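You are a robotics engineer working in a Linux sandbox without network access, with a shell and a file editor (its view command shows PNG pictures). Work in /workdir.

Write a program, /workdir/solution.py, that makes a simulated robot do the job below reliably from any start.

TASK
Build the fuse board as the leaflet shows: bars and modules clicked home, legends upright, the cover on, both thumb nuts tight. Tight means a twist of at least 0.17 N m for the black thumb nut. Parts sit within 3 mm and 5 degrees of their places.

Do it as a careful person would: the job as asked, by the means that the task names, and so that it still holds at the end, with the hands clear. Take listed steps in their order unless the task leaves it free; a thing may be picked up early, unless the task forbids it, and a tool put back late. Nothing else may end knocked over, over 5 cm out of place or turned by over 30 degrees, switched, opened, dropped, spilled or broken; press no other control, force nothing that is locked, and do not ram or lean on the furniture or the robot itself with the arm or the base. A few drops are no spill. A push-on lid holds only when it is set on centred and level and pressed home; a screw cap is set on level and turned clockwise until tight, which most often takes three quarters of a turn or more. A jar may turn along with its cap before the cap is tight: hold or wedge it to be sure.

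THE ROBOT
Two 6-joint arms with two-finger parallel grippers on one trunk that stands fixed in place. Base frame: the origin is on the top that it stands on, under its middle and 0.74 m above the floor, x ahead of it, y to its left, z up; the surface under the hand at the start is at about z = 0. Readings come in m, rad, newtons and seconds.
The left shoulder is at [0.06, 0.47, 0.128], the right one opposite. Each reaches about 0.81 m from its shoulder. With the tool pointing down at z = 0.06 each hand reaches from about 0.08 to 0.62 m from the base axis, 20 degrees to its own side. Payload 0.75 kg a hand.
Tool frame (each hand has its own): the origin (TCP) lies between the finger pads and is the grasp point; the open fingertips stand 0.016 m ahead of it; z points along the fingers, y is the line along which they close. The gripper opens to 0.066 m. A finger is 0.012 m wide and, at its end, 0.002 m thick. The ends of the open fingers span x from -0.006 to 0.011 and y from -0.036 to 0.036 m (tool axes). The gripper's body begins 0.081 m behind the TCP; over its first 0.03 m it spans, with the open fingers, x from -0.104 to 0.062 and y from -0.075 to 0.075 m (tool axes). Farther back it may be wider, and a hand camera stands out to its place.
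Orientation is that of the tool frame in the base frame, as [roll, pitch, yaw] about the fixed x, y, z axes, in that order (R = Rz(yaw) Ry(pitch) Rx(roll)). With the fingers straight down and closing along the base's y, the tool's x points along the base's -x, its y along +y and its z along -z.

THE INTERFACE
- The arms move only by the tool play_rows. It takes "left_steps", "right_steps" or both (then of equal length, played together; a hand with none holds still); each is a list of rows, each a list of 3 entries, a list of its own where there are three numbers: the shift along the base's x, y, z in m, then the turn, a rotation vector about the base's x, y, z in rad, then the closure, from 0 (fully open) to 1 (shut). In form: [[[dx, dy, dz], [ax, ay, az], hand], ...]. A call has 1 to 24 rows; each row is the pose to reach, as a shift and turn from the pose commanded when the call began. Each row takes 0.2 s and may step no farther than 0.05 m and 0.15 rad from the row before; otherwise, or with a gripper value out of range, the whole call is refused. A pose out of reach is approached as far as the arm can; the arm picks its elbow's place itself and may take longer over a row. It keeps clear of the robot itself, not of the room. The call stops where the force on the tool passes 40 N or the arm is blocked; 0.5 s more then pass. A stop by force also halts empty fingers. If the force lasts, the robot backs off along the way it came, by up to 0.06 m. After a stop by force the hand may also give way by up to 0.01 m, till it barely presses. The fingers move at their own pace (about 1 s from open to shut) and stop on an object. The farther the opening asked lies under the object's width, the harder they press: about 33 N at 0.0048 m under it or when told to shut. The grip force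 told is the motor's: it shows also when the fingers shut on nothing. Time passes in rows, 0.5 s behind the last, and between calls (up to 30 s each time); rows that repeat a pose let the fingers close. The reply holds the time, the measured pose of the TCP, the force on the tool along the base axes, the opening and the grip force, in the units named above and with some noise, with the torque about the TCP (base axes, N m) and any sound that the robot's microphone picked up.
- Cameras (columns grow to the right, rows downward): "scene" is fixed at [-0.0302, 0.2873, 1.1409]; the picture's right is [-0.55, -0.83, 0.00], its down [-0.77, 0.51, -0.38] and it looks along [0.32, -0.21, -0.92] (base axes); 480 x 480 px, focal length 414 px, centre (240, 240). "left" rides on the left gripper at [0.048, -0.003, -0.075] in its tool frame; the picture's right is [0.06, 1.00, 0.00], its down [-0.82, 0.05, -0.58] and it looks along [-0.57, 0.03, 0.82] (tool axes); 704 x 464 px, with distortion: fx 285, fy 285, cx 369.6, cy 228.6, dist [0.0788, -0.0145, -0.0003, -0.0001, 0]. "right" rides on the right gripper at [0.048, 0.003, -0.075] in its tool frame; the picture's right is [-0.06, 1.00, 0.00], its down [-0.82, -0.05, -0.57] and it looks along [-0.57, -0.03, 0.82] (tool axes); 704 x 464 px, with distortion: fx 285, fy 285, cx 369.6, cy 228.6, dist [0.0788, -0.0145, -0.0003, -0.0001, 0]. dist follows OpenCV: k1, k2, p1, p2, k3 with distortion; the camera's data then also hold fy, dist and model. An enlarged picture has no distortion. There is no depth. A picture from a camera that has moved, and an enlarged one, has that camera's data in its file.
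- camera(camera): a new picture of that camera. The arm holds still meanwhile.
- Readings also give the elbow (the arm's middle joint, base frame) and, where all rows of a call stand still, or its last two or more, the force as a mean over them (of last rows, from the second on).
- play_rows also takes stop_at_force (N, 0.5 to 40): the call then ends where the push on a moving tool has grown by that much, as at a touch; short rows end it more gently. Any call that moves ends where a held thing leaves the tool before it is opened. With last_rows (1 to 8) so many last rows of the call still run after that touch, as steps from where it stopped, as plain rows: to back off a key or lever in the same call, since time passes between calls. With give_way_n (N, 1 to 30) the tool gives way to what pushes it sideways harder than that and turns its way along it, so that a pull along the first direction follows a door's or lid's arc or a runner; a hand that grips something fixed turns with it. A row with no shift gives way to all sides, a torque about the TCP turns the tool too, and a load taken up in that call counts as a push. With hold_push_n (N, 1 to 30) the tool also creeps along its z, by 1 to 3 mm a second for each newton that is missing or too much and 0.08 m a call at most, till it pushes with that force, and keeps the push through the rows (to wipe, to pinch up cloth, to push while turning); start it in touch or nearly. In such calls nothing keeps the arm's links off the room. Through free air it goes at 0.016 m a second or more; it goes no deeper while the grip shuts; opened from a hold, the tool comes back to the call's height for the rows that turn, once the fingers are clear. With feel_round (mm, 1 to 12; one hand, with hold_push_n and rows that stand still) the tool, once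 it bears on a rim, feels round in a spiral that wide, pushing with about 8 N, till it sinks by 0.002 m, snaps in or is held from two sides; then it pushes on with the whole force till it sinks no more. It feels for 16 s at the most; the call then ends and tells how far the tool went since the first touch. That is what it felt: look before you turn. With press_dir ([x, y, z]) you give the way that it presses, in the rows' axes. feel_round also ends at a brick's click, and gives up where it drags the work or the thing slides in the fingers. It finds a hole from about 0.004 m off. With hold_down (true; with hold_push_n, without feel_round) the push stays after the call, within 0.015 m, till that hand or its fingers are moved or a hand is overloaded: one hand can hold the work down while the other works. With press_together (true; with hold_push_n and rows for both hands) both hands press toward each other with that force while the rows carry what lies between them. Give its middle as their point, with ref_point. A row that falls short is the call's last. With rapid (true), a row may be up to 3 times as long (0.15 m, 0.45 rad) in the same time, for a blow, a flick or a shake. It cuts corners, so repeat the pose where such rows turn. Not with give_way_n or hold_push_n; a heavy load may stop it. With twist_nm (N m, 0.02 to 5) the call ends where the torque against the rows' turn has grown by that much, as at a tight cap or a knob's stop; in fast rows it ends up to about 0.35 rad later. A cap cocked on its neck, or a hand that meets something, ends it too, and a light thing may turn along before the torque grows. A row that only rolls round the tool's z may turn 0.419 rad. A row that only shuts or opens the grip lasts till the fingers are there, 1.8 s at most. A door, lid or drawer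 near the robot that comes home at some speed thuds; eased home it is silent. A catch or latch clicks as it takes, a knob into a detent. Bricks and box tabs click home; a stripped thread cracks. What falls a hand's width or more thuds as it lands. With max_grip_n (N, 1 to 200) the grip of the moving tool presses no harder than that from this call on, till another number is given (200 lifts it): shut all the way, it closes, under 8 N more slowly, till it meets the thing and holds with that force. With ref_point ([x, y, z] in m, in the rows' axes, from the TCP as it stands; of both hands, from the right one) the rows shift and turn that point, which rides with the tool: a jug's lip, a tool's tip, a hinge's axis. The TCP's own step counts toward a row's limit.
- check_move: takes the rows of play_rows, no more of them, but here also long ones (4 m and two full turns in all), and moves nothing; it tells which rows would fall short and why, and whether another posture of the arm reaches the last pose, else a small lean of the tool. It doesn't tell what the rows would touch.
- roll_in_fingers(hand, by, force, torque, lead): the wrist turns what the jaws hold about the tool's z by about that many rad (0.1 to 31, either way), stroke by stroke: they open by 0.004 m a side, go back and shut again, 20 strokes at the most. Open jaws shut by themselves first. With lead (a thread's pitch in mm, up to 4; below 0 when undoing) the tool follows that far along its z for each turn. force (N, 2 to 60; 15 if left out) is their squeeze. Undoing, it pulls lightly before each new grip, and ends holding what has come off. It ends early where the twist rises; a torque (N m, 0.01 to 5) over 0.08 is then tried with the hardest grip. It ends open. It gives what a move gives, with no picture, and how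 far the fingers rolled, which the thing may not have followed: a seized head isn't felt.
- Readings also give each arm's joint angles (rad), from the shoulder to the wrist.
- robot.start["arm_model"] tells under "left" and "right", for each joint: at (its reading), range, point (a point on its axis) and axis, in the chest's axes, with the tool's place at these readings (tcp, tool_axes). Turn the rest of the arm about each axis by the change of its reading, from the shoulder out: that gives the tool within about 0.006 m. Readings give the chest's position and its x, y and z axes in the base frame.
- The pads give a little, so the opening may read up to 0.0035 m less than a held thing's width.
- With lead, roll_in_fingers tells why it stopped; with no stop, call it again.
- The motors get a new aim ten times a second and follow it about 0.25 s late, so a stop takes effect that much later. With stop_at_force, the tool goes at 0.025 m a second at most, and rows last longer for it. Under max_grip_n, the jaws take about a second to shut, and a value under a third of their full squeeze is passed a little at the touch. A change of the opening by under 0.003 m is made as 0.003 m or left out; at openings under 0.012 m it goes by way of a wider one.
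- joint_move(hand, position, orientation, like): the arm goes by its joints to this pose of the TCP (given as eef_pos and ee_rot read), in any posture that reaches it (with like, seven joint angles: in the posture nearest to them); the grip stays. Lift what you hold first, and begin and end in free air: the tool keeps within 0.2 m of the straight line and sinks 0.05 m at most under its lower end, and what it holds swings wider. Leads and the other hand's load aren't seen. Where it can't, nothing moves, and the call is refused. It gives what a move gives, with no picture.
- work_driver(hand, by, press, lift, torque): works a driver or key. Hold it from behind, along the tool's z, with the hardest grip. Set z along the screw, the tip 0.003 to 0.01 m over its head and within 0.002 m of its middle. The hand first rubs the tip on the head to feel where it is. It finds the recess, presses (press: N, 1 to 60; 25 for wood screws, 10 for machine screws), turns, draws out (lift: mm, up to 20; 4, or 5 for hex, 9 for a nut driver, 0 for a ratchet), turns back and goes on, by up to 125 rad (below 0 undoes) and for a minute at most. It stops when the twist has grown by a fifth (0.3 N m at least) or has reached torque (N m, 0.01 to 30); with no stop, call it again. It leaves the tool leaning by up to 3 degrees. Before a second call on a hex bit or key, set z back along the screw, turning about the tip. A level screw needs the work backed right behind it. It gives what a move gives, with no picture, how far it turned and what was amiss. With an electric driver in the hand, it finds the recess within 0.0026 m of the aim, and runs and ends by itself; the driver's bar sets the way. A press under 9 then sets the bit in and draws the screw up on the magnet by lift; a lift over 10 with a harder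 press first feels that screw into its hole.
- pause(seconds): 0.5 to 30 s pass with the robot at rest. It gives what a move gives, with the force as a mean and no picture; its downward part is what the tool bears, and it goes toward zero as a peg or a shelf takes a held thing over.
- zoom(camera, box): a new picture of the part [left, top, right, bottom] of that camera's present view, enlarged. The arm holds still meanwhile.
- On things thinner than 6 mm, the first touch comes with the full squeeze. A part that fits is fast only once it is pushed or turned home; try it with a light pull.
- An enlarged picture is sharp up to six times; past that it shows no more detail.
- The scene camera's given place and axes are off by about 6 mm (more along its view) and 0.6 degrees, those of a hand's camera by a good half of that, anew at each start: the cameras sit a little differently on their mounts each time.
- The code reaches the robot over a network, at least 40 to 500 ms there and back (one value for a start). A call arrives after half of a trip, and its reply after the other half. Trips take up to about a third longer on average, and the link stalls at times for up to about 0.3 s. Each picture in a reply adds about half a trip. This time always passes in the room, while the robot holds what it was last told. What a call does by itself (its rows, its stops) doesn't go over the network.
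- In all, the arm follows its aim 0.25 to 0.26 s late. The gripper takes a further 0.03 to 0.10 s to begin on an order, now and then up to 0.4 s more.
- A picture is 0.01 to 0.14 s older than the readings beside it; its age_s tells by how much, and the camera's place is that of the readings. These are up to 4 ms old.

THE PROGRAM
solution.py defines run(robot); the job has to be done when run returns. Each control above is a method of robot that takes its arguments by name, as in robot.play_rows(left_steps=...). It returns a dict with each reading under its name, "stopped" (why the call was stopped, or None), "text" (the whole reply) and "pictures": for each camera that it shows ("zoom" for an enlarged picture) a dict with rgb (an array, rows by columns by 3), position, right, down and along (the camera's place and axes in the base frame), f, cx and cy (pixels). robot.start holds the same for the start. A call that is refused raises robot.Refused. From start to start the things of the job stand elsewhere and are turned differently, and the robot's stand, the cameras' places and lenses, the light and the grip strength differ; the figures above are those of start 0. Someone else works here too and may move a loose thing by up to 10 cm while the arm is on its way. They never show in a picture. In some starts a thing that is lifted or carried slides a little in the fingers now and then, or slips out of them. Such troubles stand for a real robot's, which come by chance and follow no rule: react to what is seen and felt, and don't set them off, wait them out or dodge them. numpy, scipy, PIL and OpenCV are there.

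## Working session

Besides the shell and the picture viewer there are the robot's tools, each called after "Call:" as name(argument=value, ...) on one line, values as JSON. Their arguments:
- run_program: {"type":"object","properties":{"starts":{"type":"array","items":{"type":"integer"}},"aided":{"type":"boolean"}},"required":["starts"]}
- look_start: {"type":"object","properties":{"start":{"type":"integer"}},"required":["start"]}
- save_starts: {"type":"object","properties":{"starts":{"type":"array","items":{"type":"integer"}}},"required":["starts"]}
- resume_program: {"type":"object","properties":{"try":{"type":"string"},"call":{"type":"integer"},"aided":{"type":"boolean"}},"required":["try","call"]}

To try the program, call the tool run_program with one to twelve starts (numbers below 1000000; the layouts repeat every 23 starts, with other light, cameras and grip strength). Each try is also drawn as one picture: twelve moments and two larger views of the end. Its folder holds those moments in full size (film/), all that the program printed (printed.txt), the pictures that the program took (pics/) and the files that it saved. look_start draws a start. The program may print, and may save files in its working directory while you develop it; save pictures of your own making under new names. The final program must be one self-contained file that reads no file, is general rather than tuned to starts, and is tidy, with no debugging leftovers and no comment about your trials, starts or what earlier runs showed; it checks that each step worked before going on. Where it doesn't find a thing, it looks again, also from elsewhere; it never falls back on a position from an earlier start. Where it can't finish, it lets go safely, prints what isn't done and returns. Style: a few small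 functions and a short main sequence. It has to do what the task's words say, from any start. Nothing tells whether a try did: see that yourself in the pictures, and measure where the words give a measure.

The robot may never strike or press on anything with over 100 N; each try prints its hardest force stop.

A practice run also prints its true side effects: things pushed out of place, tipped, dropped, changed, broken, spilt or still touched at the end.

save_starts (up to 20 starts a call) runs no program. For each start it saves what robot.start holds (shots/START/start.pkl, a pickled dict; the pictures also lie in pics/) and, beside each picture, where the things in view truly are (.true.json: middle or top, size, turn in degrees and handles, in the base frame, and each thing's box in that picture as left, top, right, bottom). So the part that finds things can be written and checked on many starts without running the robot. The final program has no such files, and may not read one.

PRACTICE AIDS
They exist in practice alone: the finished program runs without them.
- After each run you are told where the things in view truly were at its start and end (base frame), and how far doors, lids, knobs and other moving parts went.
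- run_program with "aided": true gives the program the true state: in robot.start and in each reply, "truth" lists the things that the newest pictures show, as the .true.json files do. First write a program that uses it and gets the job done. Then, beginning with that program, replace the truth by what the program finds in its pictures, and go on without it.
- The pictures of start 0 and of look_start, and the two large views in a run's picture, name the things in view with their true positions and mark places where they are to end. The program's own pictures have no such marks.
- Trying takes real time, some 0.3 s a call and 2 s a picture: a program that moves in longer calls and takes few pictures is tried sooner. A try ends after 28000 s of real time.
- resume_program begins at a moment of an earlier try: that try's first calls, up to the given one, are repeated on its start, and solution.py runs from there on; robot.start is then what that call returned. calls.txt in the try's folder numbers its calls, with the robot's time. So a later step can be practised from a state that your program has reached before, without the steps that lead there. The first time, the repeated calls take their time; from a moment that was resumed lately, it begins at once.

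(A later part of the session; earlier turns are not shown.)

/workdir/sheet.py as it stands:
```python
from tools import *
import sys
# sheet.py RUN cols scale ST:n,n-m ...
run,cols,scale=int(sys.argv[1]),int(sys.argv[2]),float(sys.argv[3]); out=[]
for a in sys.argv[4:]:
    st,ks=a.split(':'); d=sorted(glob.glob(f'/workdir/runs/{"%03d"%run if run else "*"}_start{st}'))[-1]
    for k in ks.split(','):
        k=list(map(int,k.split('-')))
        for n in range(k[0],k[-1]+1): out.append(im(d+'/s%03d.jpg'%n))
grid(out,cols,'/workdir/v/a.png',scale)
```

```bash
cd /workdir; sed -n 219,300p runs/027_start73/log.txt | grep -v " cal " | cut -c1-190
```

```text
  544 c196 ===== 7 red main switch 1055
  544 c196 pick thumb nut right 20.0 [3.3 -1.9 11.4] [0.30 -0.17 -0.94] 0.04
  558 c199 #77 part thumb nut 0.32 0.88 [0.28 1.4 2.2 5.2 0.60 -0.51]
  558 c199 #78 part thumb nut 0.33 0.88 [-0.20 0.71 2.3 2.6 2.3 -1.1]
  563 c201 #79 part thumb nut 0.30 0.83 [-0.75 -2.5 0.23 -8.5 3.4 -1.0]
  563 c201 #80 part thumb nut 0.30 0.81 [-1.0 -3.0 0.85 -10.2 4.4 -0.54]
  566 c202 at grasp [-0.26 0.70 1.2 0.19 -0.25 0.24]
  568 c203 width 23.4 25.0
  570 c204 set down [452.0 -148.0 9.0] 20.0
  582 c207 #81 load thumb nut 0.54 [0.09 -0.43 3.6 1.9 4.3 0.51]
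  586 c209 down [-2.1 0.97 -0.42 0.25 0.40 0.02]
  591 c212 pick red main switch right 37.7 [0.00 0.00 57.5] [-0.87 0.00 -0.50] 0.06
  596 c213 #82 part red main switch 0.50 0.71 [-0.07 -0.59 0.17 -0.16 0.23 0.01]
  602 c215 #83 part red main switch 0.49 0.62 [-0.60 -0.35 -0.23 -0.30 -0.01 -0.29]
  604 c216 at grasp [-0.18 -0.52 1.3 -0.13 -0.18 0.05]
  606 c217 width 44.4 45.0
  608 c218 set down [448.0 -28.0 9.0] 60.0
  618 c220 #84 load red main switch 0.52 [0.44 -0.98 -0.13 0.61 -0.12 0.81]
  622 c222 down [-1.1 0.60 0.12 0.24 0.33 -0.17]
  627 c225 pick red main switch left 30.0 [0.00 0.00 60.0] [0.50 0.00 -0.87] 0.06
  636 c227 #85 part red main switch 0.56 0.19 [-0.33 2.6 -0.40 -0.02 0.01 -0.13]
  636 c227 #86 part red main switch 0.55 0.19 [-0.33 2.6 -0.39 -0.03 0.02 -0.13]
  641 c229 #87 part red main switch 0.56 0.33 [0.28 0.08 0.31 0.03 -0.04 -0.09]
  641 c229 #88 part red main switch 0.56 0.33 [0.28 0.08 0.31 0.03 -0.04 -0.09]
  645 c231 at grasp [-0.51 1.6 -1.2 0.03 0.15 -0.07]
  648 c232 width 44.4 45.0
  652 c234 #89 load red main switch 0.45 [-1.5 -0.36 -0.36 0.43 -0.20 -0.01]
  652 c234 #90 load red main switch 0.45 [-1.5 -0.37 -0.36 0.44 -0.20 -0.01]
  656 c235 #91 load red main switch 0.40 [0.07 0.66 0.73 -0.65 0.33 -0.09]
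  656 c235 #92 load red main switch 0.41 [-0.00 -0.04 -0.07 0.05 -0.04 -0.02]
  658 c236 above [-0.34 0.19 0.48 -0.01 -0.15 0.16]
  660 c237 peck [1.7 0.44 3.6] [0.36 -1.5 3.6 -0.43 0.06 0.23] [-3.0 4.9 12.1]
  662 c239 above [0.39 -1.3 -0.97 0.12 0.16 0.30]
  664 c240 peck [3.3 0.30 4.6] [0.27 -3.2 4.6 -0.46 -0.08 0.03] [-0.60 1.9 10.6]
  666 c242 above [-1.4 0.07 0.61 0.06 0.06 0.02]
  668 c243 peck [1.7 0.91 3.7] [-0.81 -1.4 3.7 -0.39 0.17 0.33] [-1.9 2.8 10.0]
  671 c245 #93 load red main switch 0.39 [-0.44 0.34 -0.05 -0.27 -0.62 0.16]
  671 c245 #94 load red main switch 0.39 [-0.44 0.34 -0.06 -0.27 -0.62 0.16]
  673 c246 above [-0.03 -0.09 0.31 -0.10 -0.03 -0.13]
  675 c247 peck [2.7 0.57 4.4] [0.54 -2.7 4.4 -0.49 -0.24 0.04] [-0.90 2.6 12.2]
  677 c249 above [-0.33 -0.40 -0.67 0.02 -0.19 0.15]
  679 c250 peck [2.1 1.7 4.4] [1.5 -1.7 4.4 -0.68 -0.15 0.48] [-3.5 4.8 12.1]
  681 c252 above [0.07 -0.73 0.00 -0.01 0.02 0.04]
  683 c253 REPLY play_rows None snap 
  683 c253 peck [3.7 0.71 1.5] [0.63 -3.6 1.5 -0.46 -0.20 0.18] [0.20 0.50 6.1]
  684 c254 REPLY play_rows None pop 
  688 c256 SETBACK the red main switch does not click home
  701 c261 => red main switch [297.5 124.8 19.7] [0.01 -0.00 1.00] 0.50 709.2 0.64
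  701 c261 #97 search
  701 c261 pick red main switch left 0.00 [0.00 0.00 57.5] [0.00 0.00 -1.0] 0.06
  709 c262 #98 part red main switch 0.51 0.56 [-0.14 -0.01 -0.62 0.15 -0.10 0.07]
  709 c262 #99 part red main switch 0.51 0.56 [-0.14 -0.01 -0.62 0.15 -0.10 0.07]
  713 c264 #100 part red main switch 0.51 0.45 [-0.07 0.04 -0.08 0.08 0.15 -0.01]
  713 c264 #101 part red main switch 0.50 0.46 [-0.07 0.07 -0.01 0.09 0.16 -0.03]
  717 c265 at grasp [-0.80 -0.55 -0.71 0.05 0.48 0.24]
  719 c266 width 44.4 45.0
  721 c267 REPLY play_rows None snap 
  722 c268 REPLY play_rows None pop 
  722 c268 #102 load red main switch 0.45 [-0.89 0.32 -1.2 -0.26 -1.5 0.28]
  726 c269 #103 load red main switch 0.43 [-0.20 0.54 -0.03 -0.47 -0.20 -0.16]
  726 c269 #104 load red main switch 0.43 [-0.18 0.49 -0.05 -0.41 -0.19 -0.14]
  728 c270 above [-1.7 0.08 2.6 -0.12 -0.12 -0.24]
  730 c271 REPLY play_rows None snap 
  730 c271 peck [2.8 1.2 6.3] [-1.1 -2.6 6.3 -0.50 -0.18 -0.18] [-2.2 2.1 16.5]
  735 c275 ===== 8 white trip switch 1374
```

```bash
cd /workdir; sed -n 240,441p runs/027_start81/log.txt | grep -v "joints allow\|force \[" | cut -c1-150
```

```text
  676 c234 ===== 7 red main switch 1242
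  676 c234 pick thumb nut right 10.0 [-2.0 3.4 9.3] [0.09 -0.15 -0.98] 0.04
  682 c235 #87 part thumb nut 0.61 0.76 [0.22 -0.53 -1.3 -0.22 -0.19 -1.2]
  687 c237 #88 part thumb nut 0.61 0.63 [-0.07 0.88 0.05 0.06 -0.27 0.82]
  691 c239 at grasp [0.40 -0.88 0.49 0.12 0.15 -0.13]
  692 c240 width 23.2 25.0
  694 c241 set down [448.0 -144.0 9.0] 10.0
  698 c242 #89 load thumb nut 0.69 [-0.91 0.09 -0.24 -0.37 -0.43 -0.07]
  702 c244 down [0.67 -1.5 -0.27 -0.08 0.09 -0.12]
  706 c247 pick red main switch left 32.6 [0.00 0.00 57.5] [-0.87 0.00 -0.50] 0.06
  717 c250 cal left 0.41 [0.19 -0.31 0.51 -0.56 0.17 0.18]
  717 c250 #90 part red main switch 0.49 0.76 [0.35 -0.11 0.60 0.33 -2.2 -0.51]
  723 c252 cal left 0.45 [-1.8 -0.12 1.2 -0.48 -0.07 0.16]
  723 c252 #91 part red main switch 0.48 0.64 [-2.0 0.76 1.2 0.02 -0.01 -0.12]
  726 c253 at grasp [0.15 0.27 -0.16 0.08 0.06 -0.06]
  728 c254 width 44.3 45.0
  730 c255 set down [472.0 -12.0 9.0] 60.0
  740 c257 cal left 0.44 [0.91 0.97 -1.00 0.16 -0.15 -0.03]
  740 c257 #92 load red main switch 0.52 [0.42 -0.44 -0.33 0.12 -0.14 0.56]
  744 c259 down [-0.44 -1.7 0.05 -0.61 0.02 -0.08]
  748 c262 pick red main switch left 30.0 [0.00 28.0 35.0] [0.00 -0.50 -0.87] 0.05
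  763 c265 cal left 0.42 [-0.85 -0.45 -0.85 0.09 -0.06 -0.10]
  763 c265 #93 part red main switch 0.51 0.50 [-3.7 -2.9 0.85 0.02 -0.33 -0.43]
  763 c265 #94 part red main switch 0.51 0.50 [-3.7 -2.9 0.63 0.01 -0.32 -0.44]
  768 c267 cal left 0.42 [1.3 0.02 -1.1 0.17 0.26 -0.09]
  768 c267 #95 part red main switch 0.55 0.51 [0.02 0.34 -0.13 0.24 0.36 0.14]
  768 c267 #96 part red main switch 0.56 0.51 [0.03 0.33 -0.13 0.23 0.35 0.14]
  772 c269 at grasp [-0.63 -1.4 -1.1 -0.08 -0.14 0.08]
  774 c270 width 35.1 35.5
  786 c273 cal left 0.39 [-0.26 0.74 -0.08 0.19 0.00 0.14]
  786 c273 #97 load red main switch 0.44 [3.3 -0.36 -0.09 0.49 1.1 -0.28]
  786 c273 #98 load red main switch 0.44 [3.3 -0.38 -0.10 0.51 1.1 -0.28]
  789 c274 cal left 0.42 [-0.11 -0.13 -0.19 0.27 0.32 -0.07]
  789 c274 #99 load red main switch 0.40 [-0.42 0.11 -0.04 -0.12 -0.35 -0.04]
  789 c274 #100 load red main switch 0.40 [-0.43 0.11 -0.04 -0.12 -0.36 -0.04]
  791 c275 above [-0.86 -0.26 0.29 0.11 0.18 -0.17]
  793 c276 peck [0.19 0.37 4.3] [-0.35 -0.13 4.3 -0.22 0.33 0.08] [0.30 0.70 10.5]
  797 c278 pushed 16 [1.5 0.37 -0.81 -0.58 0.40 0.40] False
  801 c280 pushed 24 [1.5 0.35 -0.81 -0.53 0.40 0.50] False
  805 c282 pushed 31 [1.8 0.01 -1.0 -0.53 0.31 0.64] False
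  810 c285 pushed 37 [1.9 -0.11 -1.4 -0.56 0.27 0.67] False
  811 c286 cal left 0.43 [0.46 -0.30 -2.1 -0.12 0.37 -0.14]
  811 c286 #101 load red main switch 0.29 [-0.06 0.55 -2.8 -0.66 -0.10 -0.07]
  811 c286 #102 load red main switch 0.38 [3.5 0.19 -1.5 -0.38 4.3 0.00]
  813 c287 above [-0.22 -0.16 -8.6 0.71 0.80 0.39]
  814 c288 peck [0.35 1.00 0.60] [-0.88 -0.08 0.60 0.18 0.13 0.38] [7.9 -5.6 0.50]
  818 c290 pushed 16 [-0.35 0.45 0.67 -0.15 -0.23 0.36] False
  822 c292 pushed 24 [0.04 0.92 1.1 -0.27 -0.24 0.41] False
  826 c294 pushed 31 [0.63 0.97 -1.5 -0.29 -0.25 0.45] False
  830 c296 pushed 40 [1.1 0.87 -2.8 -0.30 -0.38 0.51] False
  831 c297 cal left 0.16 [-0.38 -0.14 0.05 0.06 -0.00 0.08]
  831 c297 #103 load red main switch 0.41 [0.84 0.06 -0.52 0.02 1.2 0.16]
  831 c297 #104 load red main switch 0.41 [0.96 -0.14 -0.50 0.22 1.3 0.14]
  833 c298 above [-0.96 0.45 -3.2 0.22 0.54 0.27]
  835 c299 peck [0.43 1.1 3.6] [-1.0 0.36 3.6 -0.42 0.48 0.09] [2.7 -0.70 16.5]
  839 c301 pushed 16 [-0.77 0.95 4.0 -0.39 0.20 0.06] False
  843 c303 pushed 24 [-1.1 0.89 3.2 -0.36 0.32 0.07] False
  848 c306 pushed 31 [-1.2 0.97 3.9 -0.40 0.28 0.07] False
  850 c307 REPLY play_rows stopped in row 8 (left hand): the force on the tool passed its limit at 42 N (the readings are from after the stop); the co
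  852 c309 pushed 44 [-0.93 1.1 3.2 -0.27 0.29 0.16] False
  854 c310 cal left 0.18 [1.2 -0.51 -2.4 0.12 -0.18 -0.09]
  854 c310 #105 load red main switch 0.41 [0.49 -0.03 -0.23 0.01 0.49 -0.13]
  854 c310 #106 load red main switch 0.40 [0.50 -0.25 -0.24 0.19 0.49 -0.03]
  856 c311 above [-1.6 0.37 -3.4 0.50 0.38 0.18]
  857 c312 peck [0.34 0.93 5.3] [-0.91 0.30 5.3 -0.05 0.35 -0.05] [0.30 2.0 14.1]
  861 c314 pushed 16 [-0.95 1.0 4.2 -0.44 0.27 -0.18] False
  865 c316 pushed 24 [-0.95 0.98 4.2 -0.39 0.27 -0.07] False
  870 c319 pushed 31 [-0.60 0.69 4.0 -0.51 0.18 -0.15] False
  872 c320 REPLY play_rows stopped in row 7 (left hand): the force on the tool passed its limit at 44 N (the readings are from after the stop); the co
  874 c322 pushed 48 [-1.1 1.1 3.6 -0.38 0.27 -0.04] False
  874 c322 SETBACK the red main switch does not click home
  879 c324 set down [472.0 108.0 9.0] 23.2
  884 c325 cal left 0.08 [0.18 -0.08 0.04 0.06 0.01 0.09]
  884 c325 #107 load red main switch 0.44 [-2.7 -0.19 0.90 0.30 -3.6 0.24]
  884 c325 #108 load red main switch 0.44 [-2.7 0.09 0.91 0.07 -3.7 0.13]
  888 c327 down [1.2 -0.02 1.2 -0.48 -0.32 -0.03]
  894 c331 pick red main switch left 0.00 [-7.0 0.00 57.5] [0.00 0.00 -1.0] 0.06
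  899 c332 cal left 0.20 [-0.46 -0.26 0.44 0.14 0.20 0.01]
  899 c332 #109 part red main switch 0.59 0.74 [0.92 0.65 -0.52 0.01 0.12 0.02]
  904 c334 #110 part red main switch 0.59 0.75 [-0.05 -0.47 -0.12 -0.17 0.09 -0.03]
  908 c336 at grasp [-1.5 0.05 -0.62 0.10 -0.00 -0.62]
  910 c337 width 44.3 45.0
  917 c339 cal left 0.22 [-0.52 -1.5 -0.59 -0.22 -0.05 0.01]
  917 c339 #111 load red main switch 0.45 [-1.2 -0.64 -0.76 0.73 -0.12 -0.26]
  920 c340 cal left 0.18 [0.34 -1.4 -2.1 0.12 -0.46 0.30]
  920 c340 #112 load red main switch 0.43 [-0.06 0.12 0.05 -0.09 -0.04 0.02]
  920 c340 #113 load red main switch 0.44 [-0.09 0.20 0.08 -0.17 -0.06 -0.01]
  922 c341 above [1.2 -0.60 3.2 0.08 -0.13 -0.06]
  924 c342 peck [4.0 2.8 10.8] [2.8 -4.0 10.8 -1.2 -0.83 0.06] [-0.70 3.6 25.0]
  926 c344 above [0.79 -1.3 1.8 -0.30 -0.01 -0.12]
  929 c345 peck [3.2 2.5 9.9] [2.2 -2.4 9.9 -0.80 -0.67 -1.0] [-0.30 3.4 21.4]
  931 c347 above [1.1 -0.44 1.2 -0.26 -0.25 -0.09]
  933 c348 peck [3.1 2.5 10.2] [2.1 -2.4 10.2 -0.89 -0.74 -1.0] [-2.3 5.5 26.1]
  935 c350 cal left 0.19 [0.51 -0.47 -0.50 0.33 -0.03 0.30]
  935 c350 #114 load red main switch 0.44 [2.5 -1.1 -0.56 1.3 2.5 0.16]
  935 c350 #115 load red main switch 0.45 [2.5 -1.2 -0.53 1.4 2.5 0.18]
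  937 c351 above [1.3 0.03 2.4 -0.14 0.03 0.07]
  939 c352 peck [3.2 0.92 10.6] [0.80 -2.9 10.6 -0.86 -0.54 -0.39] [-2.6 4.8 27.3]
  942 c354 above [-0.10 -2.3 3.3 -0.46 -0.20 0.01]
  944 c355 peck [3.5 1.1 11.2] [0.93 -3.1 11.2 -1.1 -0.72 -0.56] [-2.8 5.5 29.9]
  946 c357 above [0.30 -1.5 3.0 -0.24 -0.03 0.13]
  948 c358 peck [3.3 0.88 10.9] [0.60 -2.7 10.9 -0.88 -0.60 -0.90] [-3.6 4.8 29.0]
  950 c360 above [0.38 -2.2 3.0 -0.21 -0.35 -0.15]
  952 c361 peck [4.9 2.2 11.4] [2.1 -4.6 11.4 -1.4 -0.51 -0.41] [-2.1 3.6 29.4]
  955 c363 cal left 0.21 [0.22 -0.09 -0.39 -0.12 -0.11 0.03]
  955 c363 #116 load red main switch 0.43 [2.6 0.26 0.57 -0.31 2.9 -0.24]
  955 c363 #117 load red main switch 0.43 [2.7 0.51 0.31 -0.48 2.9 -0.32]
  957 c364 above [0.56 0.15 2.8 -0.16 -0.32 0.47]
  959 c365 peck [3.2 0.98 11.2] [0.94 -3.0 11.2 -1.4 -0.26 0.17] [-3.1 6.2 32.7]
  961 c367 above [0.71 -1.8 2.5 -0.46 -0.30 0.39]
  963 c368 peck [3.7 1.3 10.5] [1.1 -3.2 10.5 -0.92 -0.63 -0.65] [-3.7 4.7 31.5]
  966 c370 above [0.34 -1.6 2.2 -0.32 -0.05 -0.07]
  968 c371 peck [4.5 1.9 11.1] [1.7 -4.0 11.1 -1.1 -0.73 -0.65] [-3.7 5.9 31.6]
  970 c373 above [0.62 -0.53 1.8 -0.58 -0.28 -0.05]
  972 c374 peck [3.1 1.5 11.1] [1.2 -2.6 11.1 -0.99 -0.82 -0.69] [-5.1 8.3 35.3]
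  974 c376 cal left 0.23 [1.1 -0.94 -1.5 -0.07 -0.15 -0.24]
  974 c376 #118 load red main switch 0.43 [1.6 0.25 0.01 -0.27 1.7 -0.03]
  974 c376 #119 load red main switch 0.43 [1.7 0.28 0.03 -0.30 1.8 -0.03]
  976 c377 above [1.1 0.11 2.5 -0.12 -0.17 -0.14]
  978 c378 peck [3.3 1.6 10.8] [1.6 -3.1 10.8 -1.3 -0.24 0.20] [-2.8 8.4 34.6]
  981 c380 above [1.1 -0.42 3.0 -0.71 -0.14 0.50]
  983 c381 peck [2.4 1.3 11.2] [1.2 -2.2 11.2 -0.98 -0.93 -0.21] [-3.1 5.9 35.5]
  988 c384 pushed 16 [0.65 -1.3 11.7 -0.96 -0.77 -0.24] False
  992 c386 REPLY joint_move stopped (left hand): the force on the tool passed its limit at 40 N (the readings are from after the stop); the commanded 
  993 c387 pushed 24 [0.87 -1.3 12.0 -1.1 -0.65 -0.06] False
  995 c388 REPLY play_rows stopped in row 7 (left hand): the force on the tool passed its limit at 41 N (the readings are from after the stop); the co
  997 c390 pushed 31 [0.86 -1.4 11.8 -1.0 -0.50 0.03] False
 1000 c391 REPLY play_rows stopped in row 8 (left hand): the force on the tool passed its limit at 43 N (the readings are from after the stop); the co
 1002 c393 pushed 37 [0.16 -0.62 11.6 -0.87 -0.35 0.02] False
 1003 c394 cal left 0.25 [0.48 -0.45 -1.7 0.16 -0.14 -0.30]
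 1003 c394 #120 load red main switch 0.40 [1.4 0.06 0.05 -0.09 1.5 -0.09]
 1003 c394 #121 load red main switch 0.39 [1.2 0.07 0.07 -0.10 1.4 -0.09]
 1005 c395 above [1.00 0.72 2.1 -0.16 -0.08 0.18]
 1007 c396 peck [2.9 1.3 10.9] [1.2 -2.8 10.9 -0.99 -0.55 -0.12] [-3.0 8.7 34.5]
 1009 c398 above [1.4 -1.0 2.9 -0.38 -0.20 0.47]
 1011 c399 peck [2.7 1.6 10.9] [1.6 -2.6 10.9 -1.1 -0.50 -0.12] [-4.1 9.7 37.4]
 1016 c402 pushed 16 [1.7 -2.5 11.9 -1.4 -0.46 0.20] False
 1019 c403 REPLY play_rows stopped in row 8 (left hand): the force on the tool passed its limit at 44 N (the readings are from after the stop); the co
 1021 c405 pushed 24 [0.64 -2.0 11.8 -1.2 -0.32 0.01] False
 1023 c406 REPLY play_rows stopped in row 8 (left hand): the force on the tool passed its limit at 41 N (the readings are from after the stop); the co
 1026 c408 pushed 31 [0.44 -1.2 11.7 -1.1 -0.19 0.17] False
 1028 c409 REPLY play_rows stopped in row 7 (left hand): the force on the tool passed its limit at 45 N (the readings are from after the stop); the co
 1030 c411 pushed 40 [0.47 -0.33 11.9 -0.97 -0.05 0.17] False
 1031 c412 cal left 0.23 [0.42 0.80 -0.93 0.07 -0.06 -0.12]
 1031 c412 #122 load red main switch 0.38 [1.2 0.20 0.08 -0.20 1.4 0.11]
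 1031 c412 #123 load red main switch 0.38 [1.2 0.20 0.08 -0.20 1.4 0.11]
 1033 c413 above [0.51 0.85 2.5 -0.44 -0.23 -0.04]
 1036 c414 peck [3.8 1.2 10.8] [1.1 -3.6 10.8 -1.2 -0.47 0.26] [-3.9 10.1 36.4]
 1037 c415 SETBACK the red main switch does not click home
 1041 c417 set down [472.0 108.0 9.0] 9.8
 1044 c418 cal left 0.12 [0.22 0.15 0.46 -0.04 -0.02 0.07]
 1044 c418 #124 load red main switch 0.53 [2.2 0.38 0.65 -0.44 2.6 -0.15]
 1048 c420 down [-0.86 -2.2 -0.46 -0.29 0.01 0.32]
 1053 c424 pick red main switch left 0.00 [-7.0 0.00 57.5] [0.00 0.00 -1.0] 0.06
 1055 c425 cal left 0.12 [-0.08 -0.85 0.14 0.00 0.02 0.05]
 1055 c425 #125 part red main switch 0.57 0.63 [-2.5 -3.1 -0.61 -0.01 0.27 0.10]
 1059 c427 cal left 0.11 [-0.33 -0.56 1.0 -0.13 0.15 0.09]
 1059 c427 #126 part red main switch 0.56 0.56 [1.4 1.3 0.84 0.21 -0.05 0.04]
 1059 c427 #127 part red main switch 0.56 0.56 [1.4 1.3 0.83 0.22 -0.06 0.04]
 1064 c429 at grasp [-0.42 -0.51 -2.9 0.02 -0.11 0.04]
 1066 c430 width 44.3 45.0
 1071 c432 cal left 0.23 [-0.31 -0.56 -0.45 -0.08 0.11 -0.14]
 1071 c432 #128 load red main switch 0.47 [0.11 -0.72 -0.92 0.75 0.19 0.20]
 1074 c433 cal left 0.20 [0.83 0.00 -1.0 0.22 0.03 0.04]
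 1074 c433 #129 load red main switch 0.46 [2.3 0.04 3.0 -0.04 2.6 0.02]
 1076 c434 above [-0.95 -0.18 2.7 -0.02 -0.07 -0.01]
 1078 c435 peck [4.1 2.4 10.0] [2.4 -4.1 10.0 -1.4 -0.73 0.06] [-2.7 3.2 23.8]
 1081 c437 above [0.58 -0.68 1.5 -0.27 -0.12 0.32]
 1083 c438 peck [3.9 3.2 9.0] [2.9 -3.3 9.0 -0.97 -1.0 -0.87] [-1.9 4.6 24.9]
 1085 c440 above [-1.4 -0.76 0.38 -0.02 0.21 0.07]
 1087 c441 peck [4.9 1.2 7.0] [-1.1 -4.7 7.0 -0.87 -0.48 -0.24] [-3.1 1.9 18.8]
 1089 c443 cal left 0.29 [1.1 -0.45 -2.6 -0.18 -0.06 -0.33]
 1089 c443 #130 load red main switch 0.44 [1.0 -1.3 -0.88 1.3 0.89 0.16]
 1089 c443 #131 load red main switch 0.45 [1.4 -1.7 -1.1 1.6 1.2 0.34]
 1091 c444 REPLY play_rows None snap 
 1091 c444 above [-2.7 0.45 -1.8 0.02 0.50 0.12]
 1093 c445 peck [2.3 2.5 5.9] [-2.4 -2.0 5.9 -0.73 -0.32 -0.38] [-5.3 4.5 21.7]
 1099 c449 ===== 8 white trip switch 2351
```

```bash
cd /workdir; python sheet.py 27 3 0.7 81:99,101,102,103,105,111; cat t78.py; sed -n 276,300p runs/027_start81/calls.txt | cut -c1-220
```

```text
import glob,re,collections,numpy as np
R=collections.defaultdict(list)
for f in sorted(glob.glob('runs/02[1-9]_*/log.txt')):
    cur=None
    for l in open(f):
        w=l.split(None,2)
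        if len(w)<3: continue
        t=w[2]
        m=re.match(r'pick (.*) (left|right) (\S+) \[(.*?)\]',t)
        if m: name=m.group(1); p=np.array(m.group(4).split(),float); cur=[name,p,0,0,0]
        m=re.match(r'hand over \[.*?\] \[(.*?)\]',t)
        if m: cur[1]=np.array(m.group(1).split(),float)
        if cur is None: continue
        if t.startswith('peck'): cur[2]+=1
        if t.startswith('pushed') and t.strip().endswith(('True','False')):
            cur[3]+=1; cur[4]=int(t.split()[1])
            if t.strip().endswith('True'): R[('bar' if 'bar' in cur[0] else 'big' if 'switch' in cur[0] else 'mod',int(np.abs(cur[1][:2]).max()))].append((cur[2],cur[3]))
        if 'does not click' in t: R[('bar' if 'bar' in cur[0] else 'big' if 'switch' in cur[0] else 'mod',int(np.abs(cur[1][:2]).max()))].append((cur[2],99))
for k in sorted(R):
    a=np.array(R[k]); print(k,len(a),'pecks',np.sort(a[:,0])[-6:],round(a[:,0].mean(),1),'pushes',dict(sorted(collections.Counter(a[:,1].tolist()).items())))
276 579.6 s play_rows
277 584.5 s play_rows
278 584.9 s zoom
279 587.9 s play_rows
280 588.4 s zoom
281 591.0 s play_rows
282 591.4 s zoom
283 608.3 s play_rows
284 611.8 s play_rows
285 612.2 s zoom
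286 614.6 s play_rows
287 617.2 s play_rows
288 620.3 s play_rows
289 622.0 s play_rows
290 623.2 s play_rows
291 624.3 s play_rows
292 626.3 s play_rows
293 628.7 s play_rows
294 629.1 s zoom
295 634.6 s play_rows
296 635.0 s zoom
297 637.6 s play_rows
298 638.0 s zoom
299 644.4 s play_rows
300 644.8 s zoom
```

View /workdir/v/a.png

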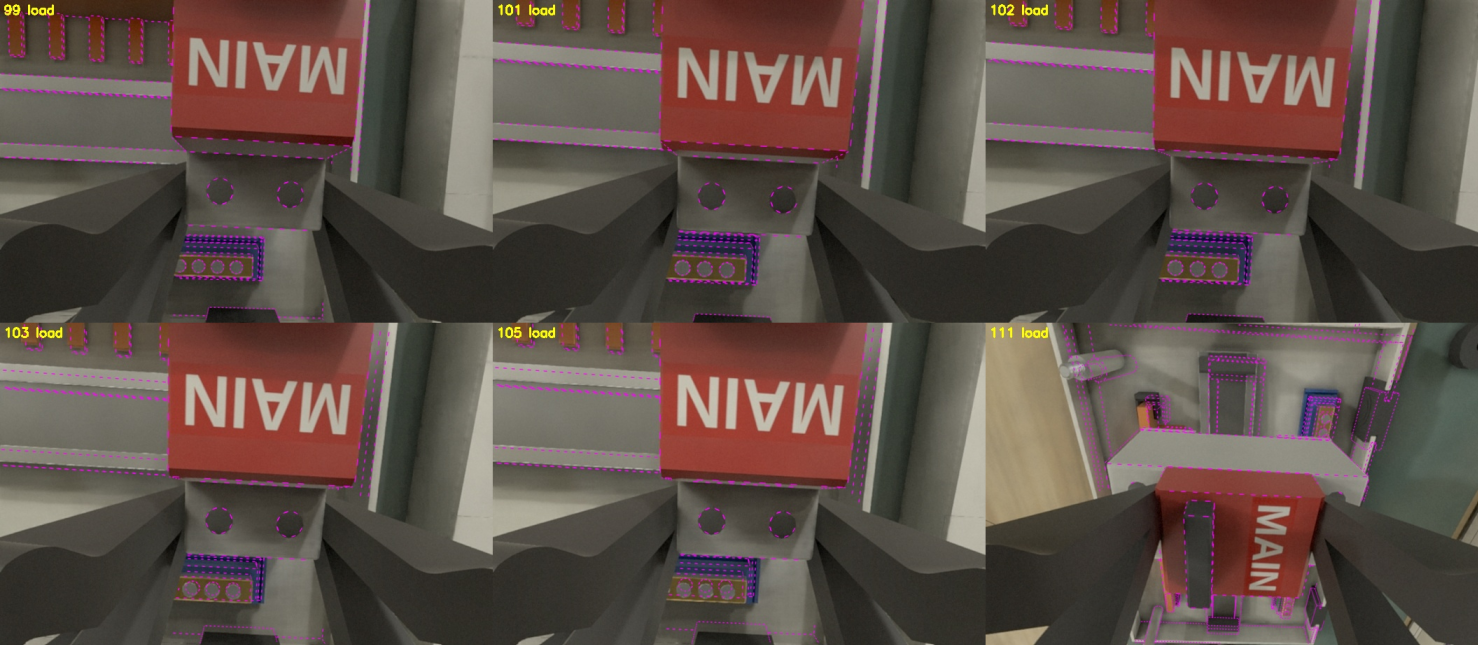

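```bash
cd /workdir; python t78.py; grep -c . runs/02[1-9]_*/log.txt | wc -l; grep -n " pop" runs/0[12]*/log.txt | cut -c1-120 | head -30
```

```text
('bar', 0) 16 pecks [4 4 4 4 4 5] 2.5 pushes {1: 4, 2: 4, 3: 1, 7: 1, 99: 6}
('bar', 12) 54 pecks [1 1 2 2 4 5] 1.2 pushes {1: 21, 2: 26, 3: 5, 99: 2}
('bar', 28) 16 pecks [4 4 4 4 5 6] 3.0 pushes {1: 5, 5: 1, 9: 1, 11: 1, 13: 2, 99: 6}
('big', 0) 43 pecks [ 6 11 12 16 16 16] 3.4 pushes {1: 7, 2: 29, 3: 3, 99: 4}
('big', 7) 27 pecks [ 1  2  2  6  7 16] 2.0 pushes {1: 2, 2: 22, 3: 1, 4: 1, 99: 1}
('big', 28) 2 pecks [4 7] 5.5 pushes {99: 2}
('mod', 0) 47 pecks [ 8 16 16 16 16 16] 4.9 pushes {1: 5, 2: 5, 3: 5, 99: 32}
('mod', 3) 310 pecks [16 16 16 16 16 16] 2.8 pushes {1: 108, 2: 89, 3: 54, 4: 10, 5: 6, 6: 2, 7: 2, 8: 2, 9: 1, 10: 3, 11: 1, 12: 1, 99: 31}
44
runs/018_start0/log.txt:195:  424 c181 REPLY play_rows None pop stops so far: 1, the hardest at 40 N
runs/018_start20/log.txt:369:  658 c248 REPLY play_rows None pop stops so far: 2, the hardest at 40 N
runs/018_start7/log.txt:498: 1034 c450 REPLY play_rows None pop 
runs/021_start35/log.txt:453: 1214 c462 REPLY play_rows None pop 
runs/023_start47/log.txt:352:  720 c334 REPLY play_rows None pop 
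runs/027_start73/log.txt:274:  684 c254 REPLY play_rows None pop 
runs/027_start73/log.txt:291:  722 c268 REPLY play_rows None pop 
runs/027_start81/log.txt:1355: 2908 c1402 REPLY play_rows None pop 
```

```bash
cd /workdir; sed -n 132,212p runs/027_start75/log.txt | grep -v "joints allow\|force \[" | cut -c1-140
```

```text
  312 c120 ===== 4 blue neutral bar 671
  312 c120 pick blue neutral bar left 10.0 [-12.0 4.0 12.0] [0.17 -0.98 0.00] 0.04
  318 c121 cal left 0.38 [1.2 -0.88 0.52 -0.12 -0.03 -0.34]
  318 c121 #42 part blue neutral bar 0.52 0.87 [0.58 -1.2 2.4 1.4 -1.1 -0.29]
  322 c123 cal left 0.34 [0.25 0.11 -0.85 0.31 0.15 0.03]
  322 c123 #43 part blue neutral bar 0.52 0.84 [0.04 0.19 0.29 1.7 -1.3 0.24]
  325 c124 at grasp [-0.10 -0.71 0.78 -0.35 -0.07 -0.01]
  326 c125 width 22.9 24.0
  328 c126 hand over [303.9 40.7 131.2] [28.0 0.00 15.0] [-0.50 0.00 -0.87]
  332 c127 cal left 0.52 [0.54 0.07 -0.82 -0.18 0.16 -0.28]
  332 c127 #44 load blue neutral bar 0.52 [0.66 0.12 0.27 -0.71 0.52 -0.43]
  342 c130 cal right 0.43 [1.00 -1.1 0.96 -0.02 -0.13 -0.39]
  342 c130 #45 part blue neutral bar 0.57 0.75 [0.27 -0.94 3.4 0.44 -0.44 0.16]
  344 c131 cal right 0.45 [0.32 0.22 1.3 0.16 -0.07 -0.09]
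  344 c131 #46 part blue neutral bar 0.50 0.77 [0.05 0.39 -0.15 -0.33 0.20 0.37]
  347 c132 at grasp [-0.93 0.20 -1.4 -0.14 0.17 -0.05]
  349 c133 width 12.9 14.0
  360 c138 cal right 0.45 [1.1 -0.92 0.93 0.09 0.07 -0.45]
  360 c138 #47 load blue neutral bar 0.34 [1.2 -0.08 -2.0 0.27 1.8 -0.61]
  360 c138 #48 load blue neutral bar 0.34 [1.2 -0.11 -2.0 0.39 1.8 -0.64]
  364 c139 cal right 0.34 [0.27 0.41 -0.47 -0.05 0.08 -0.01]
  364 c139 #49 load blue neutral bar 0.34 [-0.09 0.13 0.02 -0.05 -0.11 -0.10]
  364 c139 #50 load blue neutral bar 0.34 [-0.09 0.13 0.01 -0.06 -0.12 -0.10]
  366 c140 above [0.08 1.3 1.6 0.14 -0.42 0.23]
  368 c141 peck [2.8 0.06 3.6] [-0.01 2.8 3.6 0.65 -0.34 0.08] [0.10 -0.40 6.7]
  370 c143 above [0.05 -0.05 -3.4 -0.21 0.24 -0.20]
  371 c144 peck [0.15 0.71 2.6] [0.50 0.11 2.6 0.39 0.19 -0.32] [-3.9 -8.0 11.6]
  375 c146 pushed 16 [0.10 0.21 2.5 0.56 0.31 -0.19] False
  379 c148 pushed 24 [-0.11 -0.11 2.7 0.27 0.36 0.04] False
  383 c151 pushed 31 [-0.27 0.46 2.4 0.39 0.16 0.16] False
  388 c154 pushed 37 [0.26 0.14 2.6 0.25 0.01 0.20] False
  389 c155 cal right 0.34 [0.08 0.34 1.4 0.07 0.19 0.04]
  389 c155 #51 load blue neutral bar 0.40 [-0.94 -0.04 -0.78 0.29 -2.0 0.40]
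  389 c155 #52 load blue neutral bar 0.40 [-0.94 -0.05 -0.78 0.33 -2.0 0.40]
  391 c156 above [-0.30 -1.3 -0.68 0.10 0.18 -0.11]
  393 c157 peck [1.1 0.12 4.6] [0.09 1.1 4.6 0.63 -0.06 -0.06] [-3.6 -5.9 9.6]
  396 c159 pushed 16 [-0.14 1.2 4.0 0.58 0.11 -0.13] False
  400 c161 pushed 24 [-0.13 1.1 5.1 0.44 0.15 -0.08] False
  405 c164 pushed 31 [-0.13 1.1 3.9 0.55 -0.13 0.23] False
  408 c165 REPLY play_rows stopped in row 9 (right hand): the force on the tool passed its limit at 40 N (the readings are from after the st
  410 c167 pushed 40 [-0.10 2.8 4.9 0.95 -0.10 0.31] False
  411 c168 cal right 0.33 [0.83 -0.76 0.33 -0.05 0.07 -0.17]
  411 c168 #53 load blue neutral bar 0.42 [-0.85 0.15 -0.94 -0.43 -2.1 0.46]
  411 c168 #54 load blue neutral bar 0.41 [-0.88 0.15 -0.95 -0.44 -2.2 0.48]
  412 c169 above [-0.59 0.15 -0.64 0.16 -0.15 0.05]
  414 c170 peck [0.31 0.46 4.7] [0.20 0.26 4.7 0.40 -0.36 0.40] [-5.6 -11.7 11.1]
  418 c172 pushed 16 [1.0 -0.22 4.7 0.67 0.04 0.14] False
  421 c174 pushed 24 [0.86 0.13 3.9 0.51 0.08 -0.17] False
  426 c177 pushed 31 [0.37 0.72 4.3 0.40 0.02 -0.14] False
  428 c178 REPLY play_rows stopped in row 7 (right hand): the force on the tool passed its limit at 42 N (the readings are from after the st
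  430 c180 pushed 44 [0.81 1.1 4.0 0.82 -0.03 -0.01] False
  431 c181 cal right 0.33 [-0.51 -0.08 0.39 -0.06 0.08 -0.02]
  431 c181 #55 load blue neutral bar 0.42 [-0.89 -0.01 -0.70 -0.17 -1.9 -0.22]
  431 c181 #56 load blue neutral bar 0.42 [-0.87 -0.01 -0.70 -0.19 -1.9 -0.22]
  433 c182 above [0.04 0.37 -1.5 -0.24 -0.11 -0.03]
  434 c183 peck [3.0 0.81 3.2] [-0.76 3.0 3.2 0.81 -0.03 -0.07] [1.7 0.90 9.9]
  436 c185 above [-0.45 0.43 0.48 0.20 0.07 0.19]
  438 c186 peck [2.0 0.39 3.4] [-0.31 2.0 3.4 0.36 -0.34 0.11] [-2.3 -2.7 10.6]
  442 c188 pushed 16 [-0.29 3.2 5.4 0.41 -0.08 0.33] False
  445 c190 pushed 24 [-0.74 2.7 3.5 0.51 -0.02 0.17] False
  450 c193 pushed 31 [0.43 2.5 4.1 0.52 -0.26 -0.08] False
  452 c194 REPLY play_rows stopped in row 7 (right hand): the force on the tool passed its limit at 42 N (the readings are from after the st
  454 c196 pushed 48 [-1.2 3.0 4.1 0.67 0.25 -0.18] False
  454 c196 SETBACK the blue neutral bar does not click home
  459 c199 SETBACK no place to put the blue neutral bar down
```

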